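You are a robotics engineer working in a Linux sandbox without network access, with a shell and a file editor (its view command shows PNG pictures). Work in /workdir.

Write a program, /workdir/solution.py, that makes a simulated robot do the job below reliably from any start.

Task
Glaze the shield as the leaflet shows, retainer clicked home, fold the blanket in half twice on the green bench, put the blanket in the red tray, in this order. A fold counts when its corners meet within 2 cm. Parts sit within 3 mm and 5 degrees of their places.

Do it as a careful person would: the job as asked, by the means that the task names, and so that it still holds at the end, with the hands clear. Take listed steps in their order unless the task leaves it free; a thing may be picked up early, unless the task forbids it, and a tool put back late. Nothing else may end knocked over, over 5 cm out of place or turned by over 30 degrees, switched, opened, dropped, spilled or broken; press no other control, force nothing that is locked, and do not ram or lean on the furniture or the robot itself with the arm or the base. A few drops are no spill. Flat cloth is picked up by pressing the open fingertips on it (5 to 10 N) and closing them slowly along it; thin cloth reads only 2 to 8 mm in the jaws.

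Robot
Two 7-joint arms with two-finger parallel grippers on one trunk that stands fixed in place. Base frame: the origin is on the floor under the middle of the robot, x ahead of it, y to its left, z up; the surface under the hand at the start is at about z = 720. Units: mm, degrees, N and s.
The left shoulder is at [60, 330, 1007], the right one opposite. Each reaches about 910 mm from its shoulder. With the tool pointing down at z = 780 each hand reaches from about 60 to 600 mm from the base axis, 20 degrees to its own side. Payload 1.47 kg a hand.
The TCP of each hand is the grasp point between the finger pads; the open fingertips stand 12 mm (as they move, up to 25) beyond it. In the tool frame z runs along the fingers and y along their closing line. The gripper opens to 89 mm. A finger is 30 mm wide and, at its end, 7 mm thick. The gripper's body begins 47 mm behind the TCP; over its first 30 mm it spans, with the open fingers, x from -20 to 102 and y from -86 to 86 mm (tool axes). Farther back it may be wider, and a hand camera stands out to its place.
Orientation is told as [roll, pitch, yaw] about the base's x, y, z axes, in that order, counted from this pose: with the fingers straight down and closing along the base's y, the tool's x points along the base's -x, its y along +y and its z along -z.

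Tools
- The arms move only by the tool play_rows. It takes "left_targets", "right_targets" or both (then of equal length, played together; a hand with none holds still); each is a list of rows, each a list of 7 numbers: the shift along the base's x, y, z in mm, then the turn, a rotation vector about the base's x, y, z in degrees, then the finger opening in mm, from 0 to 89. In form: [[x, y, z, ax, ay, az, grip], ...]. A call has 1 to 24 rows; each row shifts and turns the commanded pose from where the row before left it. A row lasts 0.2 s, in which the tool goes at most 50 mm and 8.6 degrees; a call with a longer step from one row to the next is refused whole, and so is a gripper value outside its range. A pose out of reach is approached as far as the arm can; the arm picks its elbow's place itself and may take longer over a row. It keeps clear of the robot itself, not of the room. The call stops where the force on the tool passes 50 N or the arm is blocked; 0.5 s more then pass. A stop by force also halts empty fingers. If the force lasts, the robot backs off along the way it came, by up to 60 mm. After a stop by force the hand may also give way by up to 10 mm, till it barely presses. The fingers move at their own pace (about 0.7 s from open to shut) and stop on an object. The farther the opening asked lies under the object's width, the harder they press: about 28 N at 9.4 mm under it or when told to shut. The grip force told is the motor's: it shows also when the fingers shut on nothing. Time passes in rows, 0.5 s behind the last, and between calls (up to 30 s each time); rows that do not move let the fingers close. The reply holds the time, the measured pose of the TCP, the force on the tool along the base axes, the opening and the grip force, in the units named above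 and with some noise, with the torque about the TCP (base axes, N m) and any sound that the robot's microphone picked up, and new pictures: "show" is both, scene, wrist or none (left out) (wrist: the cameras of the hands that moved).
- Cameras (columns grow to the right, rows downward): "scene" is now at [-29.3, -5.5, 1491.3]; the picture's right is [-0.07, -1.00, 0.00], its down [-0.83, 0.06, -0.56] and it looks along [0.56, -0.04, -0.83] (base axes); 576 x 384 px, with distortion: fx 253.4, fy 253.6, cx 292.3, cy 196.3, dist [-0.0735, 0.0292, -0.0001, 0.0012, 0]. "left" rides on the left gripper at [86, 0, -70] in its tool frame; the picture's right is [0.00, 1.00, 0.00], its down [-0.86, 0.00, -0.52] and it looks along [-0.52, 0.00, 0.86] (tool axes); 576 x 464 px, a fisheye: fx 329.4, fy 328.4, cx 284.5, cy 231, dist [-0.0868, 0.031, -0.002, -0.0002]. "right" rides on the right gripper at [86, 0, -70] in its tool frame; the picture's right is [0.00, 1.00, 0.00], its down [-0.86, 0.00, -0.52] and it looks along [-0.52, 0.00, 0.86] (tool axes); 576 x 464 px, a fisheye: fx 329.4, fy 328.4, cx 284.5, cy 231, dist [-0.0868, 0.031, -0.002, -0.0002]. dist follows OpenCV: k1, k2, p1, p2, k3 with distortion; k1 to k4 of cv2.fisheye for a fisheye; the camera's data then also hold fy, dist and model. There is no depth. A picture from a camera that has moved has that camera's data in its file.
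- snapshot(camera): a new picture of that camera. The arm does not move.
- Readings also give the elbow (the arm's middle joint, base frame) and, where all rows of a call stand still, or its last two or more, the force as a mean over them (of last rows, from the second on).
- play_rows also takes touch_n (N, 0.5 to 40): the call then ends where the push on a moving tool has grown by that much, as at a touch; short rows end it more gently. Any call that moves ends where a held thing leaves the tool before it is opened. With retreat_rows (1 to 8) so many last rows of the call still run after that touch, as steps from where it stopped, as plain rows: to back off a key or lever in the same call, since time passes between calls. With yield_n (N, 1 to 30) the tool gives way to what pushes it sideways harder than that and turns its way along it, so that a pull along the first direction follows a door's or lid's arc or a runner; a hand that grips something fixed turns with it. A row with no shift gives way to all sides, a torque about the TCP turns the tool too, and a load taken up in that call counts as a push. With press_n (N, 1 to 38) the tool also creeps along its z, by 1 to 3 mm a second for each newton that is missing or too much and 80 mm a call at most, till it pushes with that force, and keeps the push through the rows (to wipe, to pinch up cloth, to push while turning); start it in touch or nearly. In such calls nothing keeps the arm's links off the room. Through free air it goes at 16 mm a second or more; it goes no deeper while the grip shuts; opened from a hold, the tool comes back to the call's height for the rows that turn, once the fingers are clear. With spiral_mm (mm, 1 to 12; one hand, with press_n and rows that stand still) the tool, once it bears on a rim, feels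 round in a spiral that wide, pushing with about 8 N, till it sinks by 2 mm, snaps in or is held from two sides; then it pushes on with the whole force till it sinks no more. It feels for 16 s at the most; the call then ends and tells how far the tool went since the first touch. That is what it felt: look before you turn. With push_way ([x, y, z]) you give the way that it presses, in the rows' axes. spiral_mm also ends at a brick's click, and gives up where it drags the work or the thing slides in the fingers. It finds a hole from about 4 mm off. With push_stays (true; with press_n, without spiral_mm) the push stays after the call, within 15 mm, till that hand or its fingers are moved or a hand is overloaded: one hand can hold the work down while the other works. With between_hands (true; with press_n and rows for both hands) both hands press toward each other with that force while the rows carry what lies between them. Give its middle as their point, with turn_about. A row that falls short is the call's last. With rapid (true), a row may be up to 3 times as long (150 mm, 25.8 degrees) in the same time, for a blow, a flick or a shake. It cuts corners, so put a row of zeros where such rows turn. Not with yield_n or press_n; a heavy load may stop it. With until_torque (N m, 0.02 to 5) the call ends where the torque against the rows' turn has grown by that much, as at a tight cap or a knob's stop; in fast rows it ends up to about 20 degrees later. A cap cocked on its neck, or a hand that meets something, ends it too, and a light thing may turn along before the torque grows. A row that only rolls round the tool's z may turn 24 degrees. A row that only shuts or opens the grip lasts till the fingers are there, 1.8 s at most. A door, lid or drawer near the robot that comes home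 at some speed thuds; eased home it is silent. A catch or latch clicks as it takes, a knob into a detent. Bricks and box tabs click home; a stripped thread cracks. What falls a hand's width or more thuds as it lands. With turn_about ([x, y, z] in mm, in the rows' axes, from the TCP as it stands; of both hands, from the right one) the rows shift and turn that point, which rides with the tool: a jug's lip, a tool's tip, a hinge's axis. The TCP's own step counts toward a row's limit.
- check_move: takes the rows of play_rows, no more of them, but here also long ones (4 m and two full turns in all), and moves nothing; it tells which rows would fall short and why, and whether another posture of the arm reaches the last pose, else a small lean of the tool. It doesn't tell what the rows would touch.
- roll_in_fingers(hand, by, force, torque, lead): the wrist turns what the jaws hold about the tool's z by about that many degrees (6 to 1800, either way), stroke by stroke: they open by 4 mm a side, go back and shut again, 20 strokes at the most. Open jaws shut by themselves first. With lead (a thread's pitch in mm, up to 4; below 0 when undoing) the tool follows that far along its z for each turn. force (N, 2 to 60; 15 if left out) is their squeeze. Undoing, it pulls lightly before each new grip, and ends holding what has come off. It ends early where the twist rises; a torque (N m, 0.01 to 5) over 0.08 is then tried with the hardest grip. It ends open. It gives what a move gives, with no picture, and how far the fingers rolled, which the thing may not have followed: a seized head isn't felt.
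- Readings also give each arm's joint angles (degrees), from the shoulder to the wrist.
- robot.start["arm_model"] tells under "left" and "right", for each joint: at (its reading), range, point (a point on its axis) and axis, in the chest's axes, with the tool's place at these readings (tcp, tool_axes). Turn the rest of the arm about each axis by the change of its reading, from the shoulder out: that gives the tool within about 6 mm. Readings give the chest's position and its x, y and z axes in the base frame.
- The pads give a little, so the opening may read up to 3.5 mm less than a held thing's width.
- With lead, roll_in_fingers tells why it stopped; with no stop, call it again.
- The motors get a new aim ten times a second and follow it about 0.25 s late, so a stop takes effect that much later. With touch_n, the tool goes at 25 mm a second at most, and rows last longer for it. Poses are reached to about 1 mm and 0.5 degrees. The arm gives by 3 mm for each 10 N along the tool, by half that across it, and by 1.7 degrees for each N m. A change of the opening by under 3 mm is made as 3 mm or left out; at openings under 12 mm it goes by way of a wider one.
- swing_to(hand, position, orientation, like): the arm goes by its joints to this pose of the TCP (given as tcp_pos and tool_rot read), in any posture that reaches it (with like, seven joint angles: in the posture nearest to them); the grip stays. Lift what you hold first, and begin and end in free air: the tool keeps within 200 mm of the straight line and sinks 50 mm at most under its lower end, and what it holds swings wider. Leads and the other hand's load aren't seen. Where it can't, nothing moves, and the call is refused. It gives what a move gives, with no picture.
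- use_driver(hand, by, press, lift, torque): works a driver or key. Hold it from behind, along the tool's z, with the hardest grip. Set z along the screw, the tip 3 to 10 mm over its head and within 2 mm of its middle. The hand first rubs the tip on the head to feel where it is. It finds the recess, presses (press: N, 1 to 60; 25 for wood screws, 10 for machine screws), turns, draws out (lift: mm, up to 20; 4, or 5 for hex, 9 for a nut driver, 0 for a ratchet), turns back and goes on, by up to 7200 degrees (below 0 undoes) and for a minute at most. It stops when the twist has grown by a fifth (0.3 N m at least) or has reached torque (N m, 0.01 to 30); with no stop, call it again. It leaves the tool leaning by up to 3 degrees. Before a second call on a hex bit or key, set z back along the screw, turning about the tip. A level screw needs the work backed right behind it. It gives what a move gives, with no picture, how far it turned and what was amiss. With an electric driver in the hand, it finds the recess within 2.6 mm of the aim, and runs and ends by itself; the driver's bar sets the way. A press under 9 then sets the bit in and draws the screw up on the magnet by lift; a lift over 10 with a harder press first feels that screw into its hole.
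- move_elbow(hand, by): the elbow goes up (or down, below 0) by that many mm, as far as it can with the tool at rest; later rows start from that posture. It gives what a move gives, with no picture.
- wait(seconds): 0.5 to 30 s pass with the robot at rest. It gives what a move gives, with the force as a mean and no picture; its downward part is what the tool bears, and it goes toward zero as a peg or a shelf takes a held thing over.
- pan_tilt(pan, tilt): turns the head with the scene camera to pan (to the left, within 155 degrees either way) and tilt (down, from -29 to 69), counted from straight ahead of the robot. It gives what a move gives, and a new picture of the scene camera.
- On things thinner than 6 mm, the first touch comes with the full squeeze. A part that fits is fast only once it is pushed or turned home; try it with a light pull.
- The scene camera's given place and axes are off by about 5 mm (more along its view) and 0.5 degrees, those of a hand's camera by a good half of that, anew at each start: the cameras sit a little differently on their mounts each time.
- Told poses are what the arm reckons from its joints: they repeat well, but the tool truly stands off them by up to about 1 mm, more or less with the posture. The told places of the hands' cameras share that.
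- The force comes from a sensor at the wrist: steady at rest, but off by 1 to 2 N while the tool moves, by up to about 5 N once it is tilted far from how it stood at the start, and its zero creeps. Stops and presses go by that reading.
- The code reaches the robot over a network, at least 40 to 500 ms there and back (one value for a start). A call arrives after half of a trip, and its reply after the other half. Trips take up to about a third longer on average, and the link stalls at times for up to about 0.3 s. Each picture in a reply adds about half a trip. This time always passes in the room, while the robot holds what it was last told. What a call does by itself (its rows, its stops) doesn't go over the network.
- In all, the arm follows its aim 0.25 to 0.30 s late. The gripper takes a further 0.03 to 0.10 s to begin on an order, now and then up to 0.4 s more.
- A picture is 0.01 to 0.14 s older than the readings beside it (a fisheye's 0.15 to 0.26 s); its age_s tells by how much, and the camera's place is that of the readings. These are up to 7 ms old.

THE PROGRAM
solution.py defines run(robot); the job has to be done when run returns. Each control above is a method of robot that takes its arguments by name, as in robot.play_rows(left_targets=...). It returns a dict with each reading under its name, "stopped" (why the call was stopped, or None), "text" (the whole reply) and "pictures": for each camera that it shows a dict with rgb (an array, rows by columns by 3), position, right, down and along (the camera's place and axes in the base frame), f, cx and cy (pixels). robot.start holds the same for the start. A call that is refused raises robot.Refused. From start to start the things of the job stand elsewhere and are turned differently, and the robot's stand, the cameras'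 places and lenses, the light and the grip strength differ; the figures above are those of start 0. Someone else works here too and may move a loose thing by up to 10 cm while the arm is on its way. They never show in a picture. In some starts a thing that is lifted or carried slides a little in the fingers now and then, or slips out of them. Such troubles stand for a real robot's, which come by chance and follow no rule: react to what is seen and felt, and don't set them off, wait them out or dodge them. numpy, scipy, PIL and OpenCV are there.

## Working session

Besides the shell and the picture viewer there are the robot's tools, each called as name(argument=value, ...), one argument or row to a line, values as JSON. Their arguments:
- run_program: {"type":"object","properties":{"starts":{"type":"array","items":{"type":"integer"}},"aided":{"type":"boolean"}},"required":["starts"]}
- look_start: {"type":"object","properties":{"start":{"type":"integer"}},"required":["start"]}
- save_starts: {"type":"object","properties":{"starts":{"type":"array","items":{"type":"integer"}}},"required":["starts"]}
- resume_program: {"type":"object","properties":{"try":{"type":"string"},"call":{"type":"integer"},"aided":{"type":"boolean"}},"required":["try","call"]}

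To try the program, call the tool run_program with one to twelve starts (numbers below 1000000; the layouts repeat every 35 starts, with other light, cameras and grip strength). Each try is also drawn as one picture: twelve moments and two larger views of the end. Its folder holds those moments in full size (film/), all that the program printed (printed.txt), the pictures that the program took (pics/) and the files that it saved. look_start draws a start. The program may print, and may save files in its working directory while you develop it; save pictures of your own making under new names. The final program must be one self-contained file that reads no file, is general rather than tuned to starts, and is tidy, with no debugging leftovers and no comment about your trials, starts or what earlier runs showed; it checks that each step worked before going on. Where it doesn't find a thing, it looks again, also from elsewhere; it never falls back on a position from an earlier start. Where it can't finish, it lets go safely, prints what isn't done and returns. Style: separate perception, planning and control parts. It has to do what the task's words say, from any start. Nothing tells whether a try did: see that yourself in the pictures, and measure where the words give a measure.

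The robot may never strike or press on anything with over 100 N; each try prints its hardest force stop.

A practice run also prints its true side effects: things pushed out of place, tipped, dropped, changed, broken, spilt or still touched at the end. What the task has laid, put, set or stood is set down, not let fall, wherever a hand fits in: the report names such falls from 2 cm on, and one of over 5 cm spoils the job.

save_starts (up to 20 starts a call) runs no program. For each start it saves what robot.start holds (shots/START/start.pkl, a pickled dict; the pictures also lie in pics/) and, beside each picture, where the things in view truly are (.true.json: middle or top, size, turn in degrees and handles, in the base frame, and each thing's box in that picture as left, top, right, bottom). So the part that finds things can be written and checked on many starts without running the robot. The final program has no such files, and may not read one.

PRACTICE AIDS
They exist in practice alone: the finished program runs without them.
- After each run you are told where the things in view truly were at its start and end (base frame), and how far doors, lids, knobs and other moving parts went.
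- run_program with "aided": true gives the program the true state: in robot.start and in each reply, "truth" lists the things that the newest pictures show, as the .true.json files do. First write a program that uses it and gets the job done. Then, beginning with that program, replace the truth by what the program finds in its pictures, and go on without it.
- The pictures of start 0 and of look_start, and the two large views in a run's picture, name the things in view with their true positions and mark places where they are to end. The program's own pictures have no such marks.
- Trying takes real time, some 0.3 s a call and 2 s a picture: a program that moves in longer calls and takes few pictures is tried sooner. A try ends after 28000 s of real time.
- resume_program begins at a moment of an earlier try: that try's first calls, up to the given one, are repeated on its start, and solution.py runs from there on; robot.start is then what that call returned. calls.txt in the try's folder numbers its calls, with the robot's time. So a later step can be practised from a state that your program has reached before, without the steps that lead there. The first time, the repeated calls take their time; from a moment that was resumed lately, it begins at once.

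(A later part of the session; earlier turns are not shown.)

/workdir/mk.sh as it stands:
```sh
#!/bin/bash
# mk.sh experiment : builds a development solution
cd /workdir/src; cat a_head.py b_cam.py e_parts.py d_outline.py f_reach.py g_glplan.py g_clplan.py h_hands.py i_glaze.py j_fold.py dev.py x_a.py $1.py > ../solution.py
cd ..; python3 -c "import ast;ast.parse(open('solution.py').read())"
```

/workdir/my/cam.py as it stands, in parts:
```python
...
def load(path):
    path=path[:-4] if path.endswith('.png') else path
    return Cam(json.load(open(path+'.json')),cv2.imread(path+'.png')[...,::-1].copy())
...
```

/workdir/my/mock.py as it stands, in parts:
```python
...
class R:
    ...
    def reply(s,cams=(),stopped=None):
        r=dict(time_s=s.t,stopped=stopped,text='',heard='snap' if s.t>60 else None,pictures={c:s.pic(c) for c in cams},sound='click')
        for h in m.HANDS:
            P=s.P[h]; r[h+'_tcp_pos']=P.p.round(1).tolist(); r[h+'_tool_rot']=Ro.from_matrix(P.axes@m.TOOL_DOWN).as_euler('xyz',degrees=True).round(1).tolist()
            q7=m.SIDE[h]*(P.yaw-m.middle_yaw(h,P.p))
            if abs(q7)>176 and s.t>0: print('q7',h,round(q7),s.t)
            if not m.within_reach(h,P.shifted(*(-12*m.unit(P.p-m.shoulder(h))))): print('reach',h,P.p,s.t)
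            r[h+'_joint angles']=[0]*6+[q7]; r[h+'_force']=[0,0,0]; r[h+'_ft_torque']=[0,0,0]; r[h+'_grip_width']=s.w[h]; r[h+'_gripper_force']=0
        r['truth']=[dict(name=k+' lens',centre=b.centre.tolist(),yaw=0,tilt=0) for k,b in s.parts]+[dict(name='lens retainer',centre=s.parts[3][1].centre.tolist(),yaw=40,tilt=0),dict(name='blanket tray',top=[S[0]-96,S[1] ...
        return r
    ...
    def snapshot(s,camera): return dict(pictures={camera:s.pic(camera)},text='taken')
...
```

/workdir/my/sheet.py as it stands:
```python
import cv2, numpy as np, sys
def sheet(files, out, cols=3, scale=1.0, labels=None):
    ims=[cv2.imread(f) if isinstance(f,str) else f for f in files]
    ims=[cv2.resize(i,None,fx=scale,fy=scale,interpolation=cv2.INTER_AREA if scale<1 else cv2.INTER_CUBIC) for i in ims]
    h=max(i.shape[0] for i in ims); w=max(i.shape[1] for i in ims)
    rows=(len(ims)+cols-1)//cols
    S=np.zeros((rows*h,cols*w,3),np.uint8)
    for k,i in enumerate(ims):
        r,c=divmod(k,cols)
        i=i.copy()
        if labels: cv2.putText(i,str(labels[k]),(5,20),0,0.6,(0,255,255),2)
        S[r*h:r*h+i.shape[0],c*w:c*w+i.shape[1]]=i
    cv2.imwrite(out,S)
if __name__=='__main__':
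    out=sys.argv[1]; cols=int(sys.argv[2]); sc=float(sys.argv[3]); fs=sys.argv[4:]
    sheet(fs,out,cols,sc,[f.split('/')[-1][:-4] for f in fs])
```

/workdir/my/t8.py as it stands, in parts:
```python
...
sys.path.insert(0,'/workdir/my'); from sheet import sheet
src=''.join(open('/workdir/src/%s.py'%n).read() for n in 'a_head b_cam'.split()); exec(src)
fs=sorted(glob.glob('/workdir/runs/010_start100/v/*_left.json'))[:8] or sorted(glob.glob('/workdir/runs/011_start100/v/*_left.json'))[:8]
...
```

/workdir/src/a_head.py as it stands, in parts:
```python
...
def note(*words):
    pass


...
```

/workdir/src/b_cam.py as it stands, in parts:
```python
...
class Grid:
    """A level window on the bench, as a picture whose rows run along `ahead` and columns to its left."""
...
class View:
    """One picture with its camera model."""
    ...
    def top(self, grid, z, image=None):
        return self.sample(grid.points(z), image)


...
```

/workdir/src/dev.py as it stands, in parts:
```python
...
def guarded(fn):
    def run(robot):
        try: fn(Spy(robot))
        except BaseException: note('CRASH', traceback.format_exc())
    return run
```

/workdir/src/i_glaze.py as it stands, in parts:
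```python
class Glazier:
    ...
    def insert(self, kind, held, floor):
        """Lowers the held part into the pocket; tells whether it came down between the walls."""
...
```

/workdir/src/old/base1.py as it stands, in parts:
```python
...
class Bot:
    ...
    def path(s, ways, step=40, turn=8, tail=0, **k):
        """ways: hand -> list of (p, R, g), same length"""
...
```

View /workdir/my/a.png

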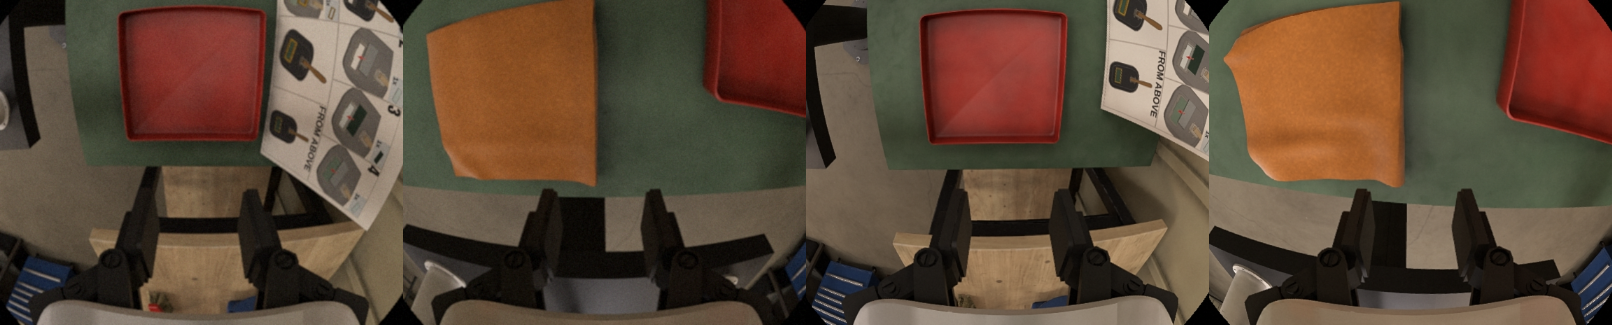

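```bash
cd /workdir; cat > src/x_t.py <<'E'
def experiment(robot):
    note('begin', time.strftime('%H:%M:%S'), os.getcwd(), list(robot.start.keys())[:40])
    for _ in range(4): robot.snapshot(camera='scene')
    note('end', time.strftime('%H:%M:%S'))
run = guarded(experiment)
E
./mk.sh x_t; nproc; head -20 runs/013_start0/calls.txt; cat src/a_head.py src/d_outline.py
```

```text
2
1 2.0 s swing_to
2 6.1 s swing_to
3 7.9 s play_rows
4 9.2 s play_rows
5 11.0 s play_rows
6 14.6 s play_rows
7 16.3 s play_rows
8 17.9 s play_rows
9 20.5 s play_rows
10 23.5 s play_rows
11 25.1 s play_rows
12 27.1 s play_rows
13 29.6 s play_rows
14 32.1 s play_rows
15 34.8 s play_rows
16 36.5 s play_rows
17 45.2 s play_rows
18 46.4 s play_rows
19 51.6 s play_rows
20 53.9 s play_rows
import copy
import itertools
from collections import namedtuple

import cv2
import numpy as np
from scipy import ndimage, optimize
from scipy.spatial.transform import Rotation

BENCH_Z = 720.0
HANDS = ("left", "right")
SIDE = {"left": 1, "right": -1}
OTHER = {"left": "right", "right": "left"}


class Trouble(Exception):
    """A step that did not work and cannot be put right."""


def note(*words):
    pass


# ---------------------------------------------------------------- geometry

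def unit(v):
    v = np.asarray(v, float)
    return v / max(np.linalg.norm(v), 1e-9)


def heading(v):
    return float(np.degrees(np.arctan2(v[1], v[0])))


def towards(degrees):
    return np.array([np.cos(np.radians(degrees)), np.sin(np.radians(degrees))])


def across(v):
    return np.array([-v[1], v[0]])


def wrap(angle, period=360.0):
    return (angle + period / 2) % period - period / 2


def at(xy, z):
    return np.array([xy[0], xy[1], z], float)


def turn(rotvec):
    return Rotation.from_rotvec(rotvec, degrees=True).as_matrix()


TOOL_DOWN = np.diag([-1.0, 1.0, -1.0])


class Pose(namedtuple("Pose", "p yaw lean")):
    """A TCP place, the turn about the fingers (not wrapped) and the fingers' lean from straight down."""

    def __new__(cls, p, yaw, lean=(0.0, 0.0)):
        return super().__new__(cls, np.array(p, float), float(yaw), np.array(lean, float))

    @classmethod
    def of(cls, p, axes, near_yaw):
        lean = unit(axes[:2, 2]) * np.degrees(np.arccos(np.clip(-axes[2, 2], -1, 1)))
        yaw = heading((turn([-lean[1], lean[0], 0]) @ axes @ TOOL_DOWN)[:, 0])
        return cls(p, near_yaw + wrap(yaw - near_yaw), lean)

    @property
    def axes(self):
        return turn([self.lean[1], -self.lean[0], 0]) @ turn([0, 0, self.yaw]) @ TOOL_DOWN

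    def shifted(self, dx=0.0, dy=0.0, dz=0.0):
        return Pose(self.p + [dx, dy, dz], self.yaw, self.lean)

    def with_z(self, z):
        return Pose(at(self.p, z), self.yaw, self.lean)

    def blend(self, other, share):
        return Pose(*(a + (b - a) * share for a, b in zip(self, other)))



class Box(namedtuple("Box", "centre axes size")):
    """A rigid part: its middle, its axes as columns (along, across, up) and its measures."""

    @classmethod
    def level(cls, centre, yaw, size):
        return cls(np.array(centre, float), turn([0, 0, yaw]), np.array(size, float))

    @property
    def yaw(self):
        return heading(self.axes[:, 0])

    @property
    def tilt(self):
        return float(np.degrees(np.arccos(np.clip(self.axes[2, 2], -1, 1))))

    def point(self, local):
        return self.centre + np.asarray(local, float) @ self.axes.T

    def local(self, point):
        return (np.asarray(point, float) - self.centre) @ self.axes

    def changed(self, change):
        """Shifted (mm) and turned (degrees) along its own axes."""
        return Box(self.point(change[:3]), self.axes @ turn(change[3:]), self.size)

    def facing(self, yaw):
        """The same box, its long axis counted the way that lies nearer to this yaw."""
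        return self if abs(wrap(self.yaw - yaw)) <= 90 else self.changed([0, 0, 0, 0, 0, 180])


Vertex = namedtuple("Vertex", "xy inward angle blunt runs index")
Grip = namedtuple("Grip", "xy inward kind")
End = namedtuple("End", "corners sides cuts")
Patch = namedtuple("Patch", "centre axis size fill")


class Layout(namedtuple("Layout", "front left right tray")):
    """The bench's front edge, the bounds of the free strip of bench, and where the tray stands."""

    @property
    def middle(self):
        return (self.left + self.right) / 2

    def place(self, depth, aside=0.0):
        return np.array([self.front + depth, self.middle + aside])


def opened(mask, radius):
    return cv2.morphologyEx(mask.astype(np.uint8), cv2.MORPH_OPEN, disc(radius)) > 0


def enclose(grid, mask):
    """The smallest rectangle round a mask: its middle, its longer axis, its measures and how full it is."""
    centre, size, angle = cv2.minAreaRect(grid.xy[mask].astype(np.float32))
    size = np.array(size) + grid.step
    return Patch(np.array(centre), towards(angle + 90 * (size[1] > size[0])), np.sort(size)[::-1],
                 mask.sum() * grid.step ** 2 / size.prod())


def find_tray(view, z):
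    grid = Grid(view.origin[:2] + (150, 0), (400, 700), 3.0)
    red = largest_blob(opened(colour_classes(view.top(grid, z))["red"], 1))
    return grid, red if red.sum() * grid.step ** 2 > 9000 else None


def find_layout(view):
    grid, tray = find_tray(view, BENCH_Z)
    classes = colour_classes(view.top(grid, BENCH_Z))
    bench = opened(classes["bench"], 2)
    columns = np.flatnonzero(bench.sum(0) > 30)
    first = bench.argmax(0)[columns]
    shown = view.top(grid, BENCH_Z).max(-1)[np.maximum(first - 6, 0), columns] > 12
    if tray is None or shown.sum() < 40:
        return None
    front, right = np.percentile(grid.xy[first[shown], 0, 0], 30), np.percentile(grid.xy[tray][:, 1], 99.5)
    near = (grid.xy[..., 0] > front + 15) & (grid.xy[..., 0] < front + 420) & (grid.xy[..., 1] > right + 200)
    blanket = ndimage.binary_dilation(largest_blob(opened(classes["cloth"], 1)), disc(5))
    others = grid.xy[opened(classes["cloth"] | classes["mat"], 1) & near & ~blanket][:, 1]
    left = np.percentile(others, 1) if len(others) > 60 else right + 465
    return Layout(front, np.clip(left, right + 380, right + 520), right, enclose(grid, tray).centre)


class Outline:
    """The blanket's outline on the bench, with its corners and straight edges."""

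    SPACING = 2.0

    def __init__(self, view, grid, layout, z=BENCH_Z + 2):
        self.grid, self.top = grid, view.top(grid, z)
        classes = colour_classes(self.top)
        x, y = np.moveaxis(grid.xy, -1, 0)
        lens_stand = (y > layout.left) & (x < layout.front + 150)
        self.mask = ndimage.binary_fill_holes(largest_blob(opened(classes["cloth"] & ~lens_stand, 2.0 / grid.step)))
        self.area = self.mask.sum() * grid.step ** 2
        self.rim, self.seen, self.vertices = np.zeros((0, 2)), np.zeros(0, bool), []
        if self.area > 300:
            self.centre = grid.xy[self.mask].mean(0)
            self._trace(classes["bench"] | classes["red"] | classes["mat"] | (x < layout.front))
            self._find_vertices()

    def _trace(self, ground):
        contours = cv2.findContours(self.mask.astype(np.uint8), cv2.RETR_EXTERNAL, cv2.CHAIN_APPROX_NONE)[0]
        rim = ndimage.gaussian_filter1d(self.grid.place(max(contours, key=len)[:, 0, ::-1]), 1.0, axis=0, mode="wrap")
        if cv2.contourArea(rim.astype(np.float32), oriented=True) < 0:
            rim = rim[::-1]
        closed = np.vstack([rim, rim[:1]])
        length = np.r_[0, np.cumsum(np.linalg.norm(np.diff(closed, axis=0), axis=1))]
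        marks = np.arange(0, length[-1], self.SPACING)
        self.rim = np.column_stack([np.interp(marks, length, closed[:, k]) for k in (0, 1)])
        gap = ndimage.distance_transform_edt(~ndimage.binary_opening(ground)) * self.grid.step
        self.seen = ndimage.map_coordinates(gap, self.grid.cell(self.rim).T, order=1) < 9

    def stretch(self, index, first, last):
        """Rim points from `first` to `last` mm beyond the rim point `index`."""
        steps = np.linspace(first, last, int(abs(last - first) / self.SPACING) + 1) / self.SPACING
        return self.rim[(index + np.round(steps).astype(int)) % len(self.rim)]

    def run(self, index, way, slack=7.0):
        """How far the rim goes on straight from a rim point."""
        points = self.stretch(index, 0, way * min(420, len(self.rim) * self.SPACING / 2)) - self.rim[index]
        for count in range(8, len(points), 2):
            bow = np.abs(points[:count] @ across(unit(points[count]))).max()
            if bow > slack or not self.seen[(index + way * count) % len(self.rim)]:
                break
        return float(np.linalg.norm(points[min(count, len(points) - 1) - 2]))

    def _find_vertices(self):
        back, ahead = (np.roll(self.rim, way * 11, 0) - self.rim for way in (1, -1))
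        bend = wrap(np.degrees(np.arctan2(ahead[:, 1], ahead[:, 0]) - np.arctan2(-back[:, 1], -back[:, 0])))
        peaks = (bend == ndimage.maximum_filter1d(bend, 25, mode="wrap")) & (bend > 28)
        for index in np.flatnonzero(peaks & (ndimage.uniform_filter1d(self.seen * 1.0, 17, mode="wrap") > 0.8)):
            lines = [fit_line(self.stretch(index, way * 8, way * 44)) for way in (-1, 1)]
            angle = (heading(lines[0][1]) - heading(lines[1][1])) % 360
            meet = cross_lines(*lines) if 30 < angle < 150 else self.rim[index]
            blunt = float(np.linalg.norm(meet - self.rim[index]))
            self.vertices.append(Vertex(meet if blunt < 5 else self.rim[index],
                                        towards(heading(lines[1][1]) + angle / 2), angle, blunt,
                                        (self.run(index, -1), self.run(index, 1)), index))

    @property
    def corners(self):
        return [v for v in self.vertices if 68 < v.angle < 112 and v.blunt < 9]

    @property
    def patch(self):
        return enclose(self.grid, self.mask)

    def edge_grip(self, index, kind="edge"):
        middle, way = fit_line(self.stretch(index, -26, 26))
        return Grip(middle, across(way), kind)

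    def grip_near(self, grip, scope=50.0):
        """The same place on the rim as this outline shows it, or None."""
        if grip.kind == "corner":
            near = [v for v in self.vertices
                    if np.linalg.norm(v.xy - grip.xy) < scope and v.inward @ grip.inward > 0.6 and v.angle < 150]
            if near:
                best = min(near, key=lambda v: np.linalg.norm(v.xy - grip.xy) + 0.5 * v.angle)
                return Grip(best.xy, best.inward, "corner")
        for index in np.argsort(np.linalg.norm(self.rim - grip.xy, axis=1)):
            if np.linalg.norm(self.rim[index] - grip.xy) > scope:
                break
            if self.seen[index] and self.edge_grip(index).inward @ grip.inward > 0.5:
                return self.edge_grip(index)
        return None

    def end(self, way):
        """The straight edge that faces this way: where it meets the sides, how they run, what the corners lack."""
        def outermost(angle):
            depth = self.rim @ towards(angle)
            return np.flatnonzero(self.seen & (depth > np.percentile(depth, 96) - 7))

        angle = max(way + np.arange(-36, 37), key=lambda angle: len(outermost(angle)))
        on_edge = outermost(angle)
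        if len(on_edge) * self.SPACING < 150:
            return None
        along = self.rim[on_edge] @ across(towards(angle))
        edge, found = fit_line(self.rim[on_edge[np.argsort(along)]]), []
        for index, step in ((on_edge[along.argmin()], -1), (on_edge[along.argmax()], 1)):
            beyond = self.stretch(index, 0, 400 * step)
            depth = np.maximum.accumulate((edge[0] - beyond) @ across(-edge[1]))
            points = beyond[(depth > 62) & (depth < 170)]
            if len(points) < 30:
                return None
            side = fit_line(points)
            if np.abs((points - side[0]) @ across(side[1])).max() > 7 or abs(side[1] @ edge[1]) > 0.3:
                return None
            corner = cross_lines(edge, side)
            found.append((corner, side[1], np.linalg.norm(self.rim - corner, axis=1).min()))
        found.sort(key=lambda entry: -entry[0][1])
        return End(*(dict(zip(HANDS, column)) for column in zip(*found)))


def fit_line(points):
    """A point of the best line, and its direction from the first point to the last."""
    middle = points.mean(0)
    way = np.linalg.svd(points - middle, full_matrices=False)[2][0]
    return middle, way if way @ (points[-1] - points[0]) >= 0 else -way


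def cross_lines(first, second):
    (p, u), (q, v) = first, second
    return p + u * ((q - p) @ across(v)) / (u @ across(v))
```

resume_program(
  try="013_start0",
  call=12,
  aided=true,
)

```text
start 0: the program ran to its end; ended at 29 s after 4 calls; force stops 0; side effects: none; picture: runs/014_start0/film.png
truly, at the start (base frame, mm): cover lens middle [377.0, 225.0, 733.0], turned -5.0 degrees; cover lens middle [385.0, 390.0, 733.0], turned 0.0 degrees; filter lens middle [394.0, 313.0, 733.0], turned -3.0 degrees; lens retainer middle [421.0, 121.0, 726.0], turned 42.0 degrees; blanket middle [597.0, -117.0, 742.0], its own corners [[621.0, -40.0, 721.0], [708.0, -153.0, 722.0], [467.0, -163.0, 721.0], [516.0, -3.0, 721.0]], 23% lying open; green bench top [645.0, -20.0, 720.0], turned -90.0 degrees; blanket tray top [560.0, -410.0, 724.0], turned -90.0 degrees; red tray middle [560.0, -410.0, 737.0], turned -90.0 degrees; hand shield middle [656.0, 315.0, 744.0], turned -90.0 degrees
truly, at the end (base frame, mm): cover lens middle [377.0, 225.0, 733.0], turned -5.0 degrees; cover lens middle [385.0, 390.0, 733.0], turned 0.0 degrees; filter lens middle [394.0, 313.0, 733.0], turned -3.0 degrees; lens retainer middle [377.0, 505.0, 726.0], turned 0.0 degrees; blanket middle [597.0, -117.0, 742.0], its own corners [[621.0, -40.0, 721.0], [708.0, -153.0, 722.0], [467.0, -163.0, 721.0], [516.0, -3.0, 721.0]], 23% lying open; green bench top [645.0, -20.0, 720.0], turned -90.0 degrees; blanket tray top [560.0, -410.0, 724.0], turned -90.0 degrees; hand shield middle [656.0, 315.0, 744.0], turned -90.0 degrees
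```

resume_program(
  try="013_start13",
  call=12,
  aided=true,
)

```text
start 13: the program ran to its end; ended at 29 s after 4 calls; force stops 0; side effects: none; picture: runs/015_start13/film.png
truly, at the start (base frame, mm): cover lens middle [485.0, 270.0, 733.0], turned 0.0 degrees; cover lens middle [490.0, 437.0, 733.0], turned 1.0 degrees; filter lens middle [481.0, 362.0, 733.0], turned 3.0 degrees; lens retainer middle [450.0, 144.0, 726.0], turned 68.0 degrees; blanket middle [691.0, -32.0, 739.0], its own corners [[730.0, 39.0, 721.0], [812.0, -68.0, 722.0], [563.0, -98.0, 721.0], [649.0, 99.0, 722.0]], 30% lying open; blanket tray top [660.0, -360.0, 724.0], turned -90.0 degrees; red tray middle [660.0, -360.0, 737.0], turned -90.0 degrees; hand shield middle [756.0, 365.0, 744.0], turned -90.0 degrees
truly, at the end (base frame, mm): cover lens middle [485.0, 270.0, 733.0], turned 0.0 degrees; cover lens middle [490.0, 437.0, 733.0], turned 1.0 degrees; filter lens middle [481.0, 362.0, 733.0], turned 3.0 degrees; lens retainer middle [476.0, 555.0, 726.0], turned 0.0 degrees; blanket middle [691.0, -32.0, 739.0], its own corners [[730.0, 39.0, 721.0], [812.0, -68.0, 722.0], [563.0, -98.0, 721.0], [649.0, 99.0, 722.0]], 30% lying open; blanket tray top [660.0, -360.0, 724.0], turned -90.0 degrees; red tray middle [660.0, -360.0, 737.0], turned -90.0 degrees
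```

```bash
cd /workdir; ls runs | tail -3; cat runs/01[45]*/log.txt | cut -c1-300
```

```text
013_start4
014_start0
015_start13
begin 16:17:21 /workdir/runs/014_start0 ['stopped', 'text', 'time_s', 'left_tcp_pos', 'left_tool_rot', 'left_force', 'left_mean force', 'left_ft_torque', 'left_grip_width', 'left_gripper_force', 'left_joint angles', 'left_elbow', 'right_tcp_pos', 'right_tool_rot', 'right_force', 'right_mean force', 
end 16:17:26
begin 16:19:15 /workdir/runs/015_start13 ['stopped', 'text', 'time_s', 'left_tcp_pos', 'left_tool_rot', 'left_force', 'left_mean force', 'left_ft_torque', 'left_grip_width', 'left_gripper_force', 'left_joint angles', 'left_elbow', 'right_tcp_pos', 'right_tool_rot', 'right_force', 'right_mean force',
end 16:19:21
```

```bash
cd /workdir; python3 - <<'E'
import cv2,numpy as np,glob,json,sys
sys.path.insert(0,'my')
src=''.join(open('src/%s.py'%n).read() for n in ('a_head','b_cam'))
exec(src)
def crop(k,n,ci,half=70):
    f=sorted(glob.glob('runs/013_start%d/v/%03d_*.json'%(k,n)))
    f=[x for x in f if 'scene' not in x][0]
    d=json.load(open(f)); d['rgb']=cv2.imread(f[:-4]+'png')[...,::-1]
    c=np.array([t for t in d['truth'] if t['name']=='blanket'][0]['own_corners'][ci])
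    v=View(d); g=Grid(c[:2],half,0.6); im=v.top(g,722).astype(np.uint8)[::-1,::-1,::-1].copy()
    im=cv2.convertScaleAbs(im,alpha=1.3)
    cv2.circle(im,(im.shape[1]//2,im.shape[0]//2),3,(255,255,0),1)
    cv2.putText(im,'%d@%d c%d z%d'%(k,n,ci,c[2]),(3,14),0,.5,(255,255,255),1)
    return im
L=[(1,79,3),(1,94,3),(1,114,3),(1,127,3),(4,42,3),(4,57,3),(4,89,3),(4,112,3),(4,121,3),(4,135,3),(23,49,3),(23,76,3),(23,95,3),(23,95,2),(11,53,3),(11,91,3),(13,42,3),(13,57,3),(13,76,3),(30,67,1),(30,87,1)]
ims=[crop(*a) for a in L]
import sheet; sheet.sheet(ims,'my/a.png',7,1.0)
E
```

```text
(no output)
```

View /workdir/my/a.png

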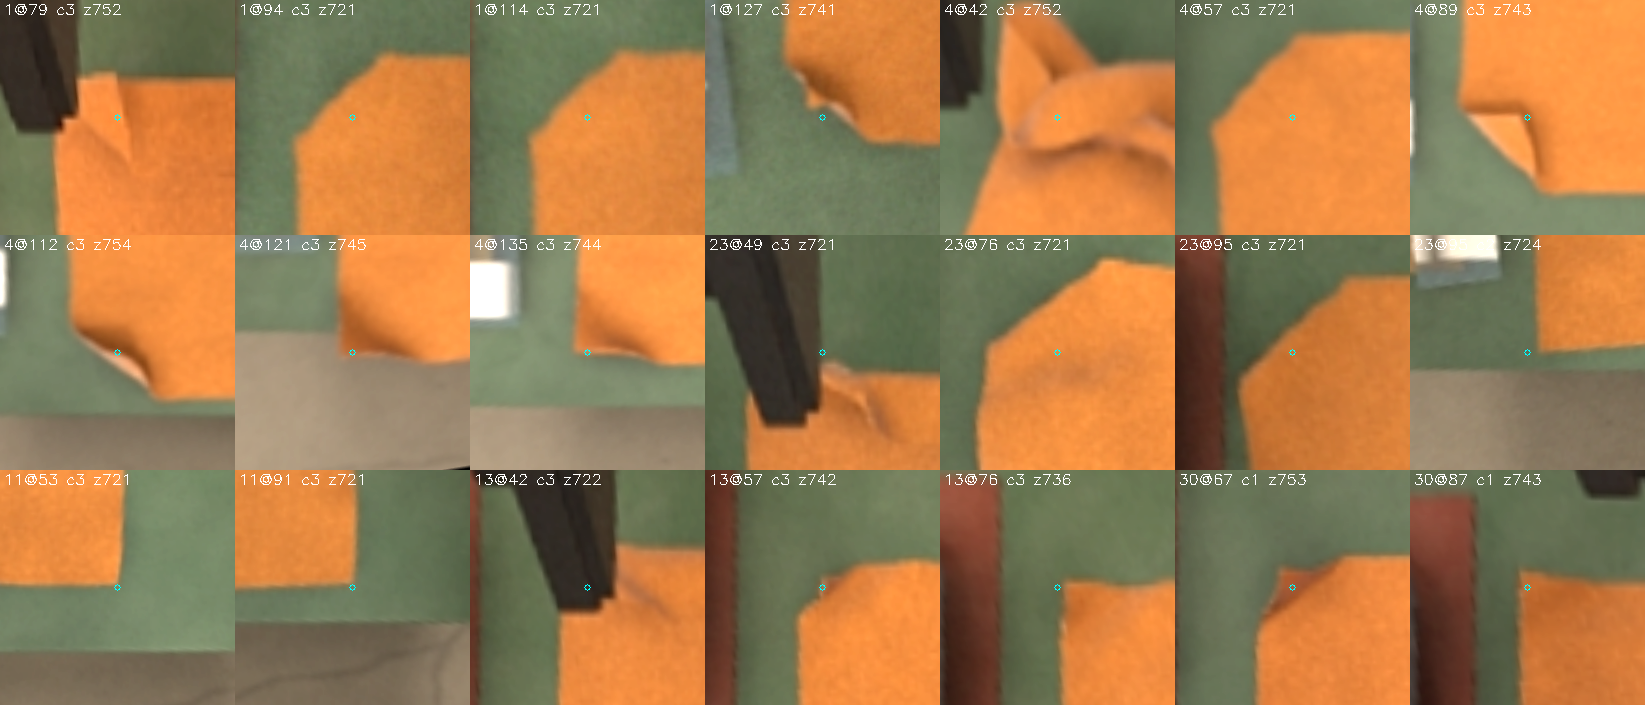

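```bash
cd /workdir; python3 - <<'E'
import cv2,numpy as np,sys
sys.path.insert(0,'my'); import sheet
L=[(0,97,'left'),(11,169,'left'),(2,142,'right'),(4,147,'right'),(13,102,'right'),(30,113,'right'),(0,99,'left'),(11,171,'left'),(2,144,'right'),(4,149,'right'),(13,104,'right'),(30,115,'right')]
ims=[]
for k,n,h in L:
    im=cv2.imread('runs/013_start%d/v/%03d_%s.png'%(k,n,h))[170:330,245:345]
    im=cv2.resize(cv2.convertScaleAbs(im,alpha=1.7),None,fx=2.7,fy=2.7,interpolation=cv2.INTER_CUBIC)
    cv2.putText(im,'%d@%d'%(k,n),(3,18),0,.6,(255,255,255),2); ims.append(im)
sheet.sheet(ims,'my/a.png',6,1.0)
E
```

```text
(no output)
```

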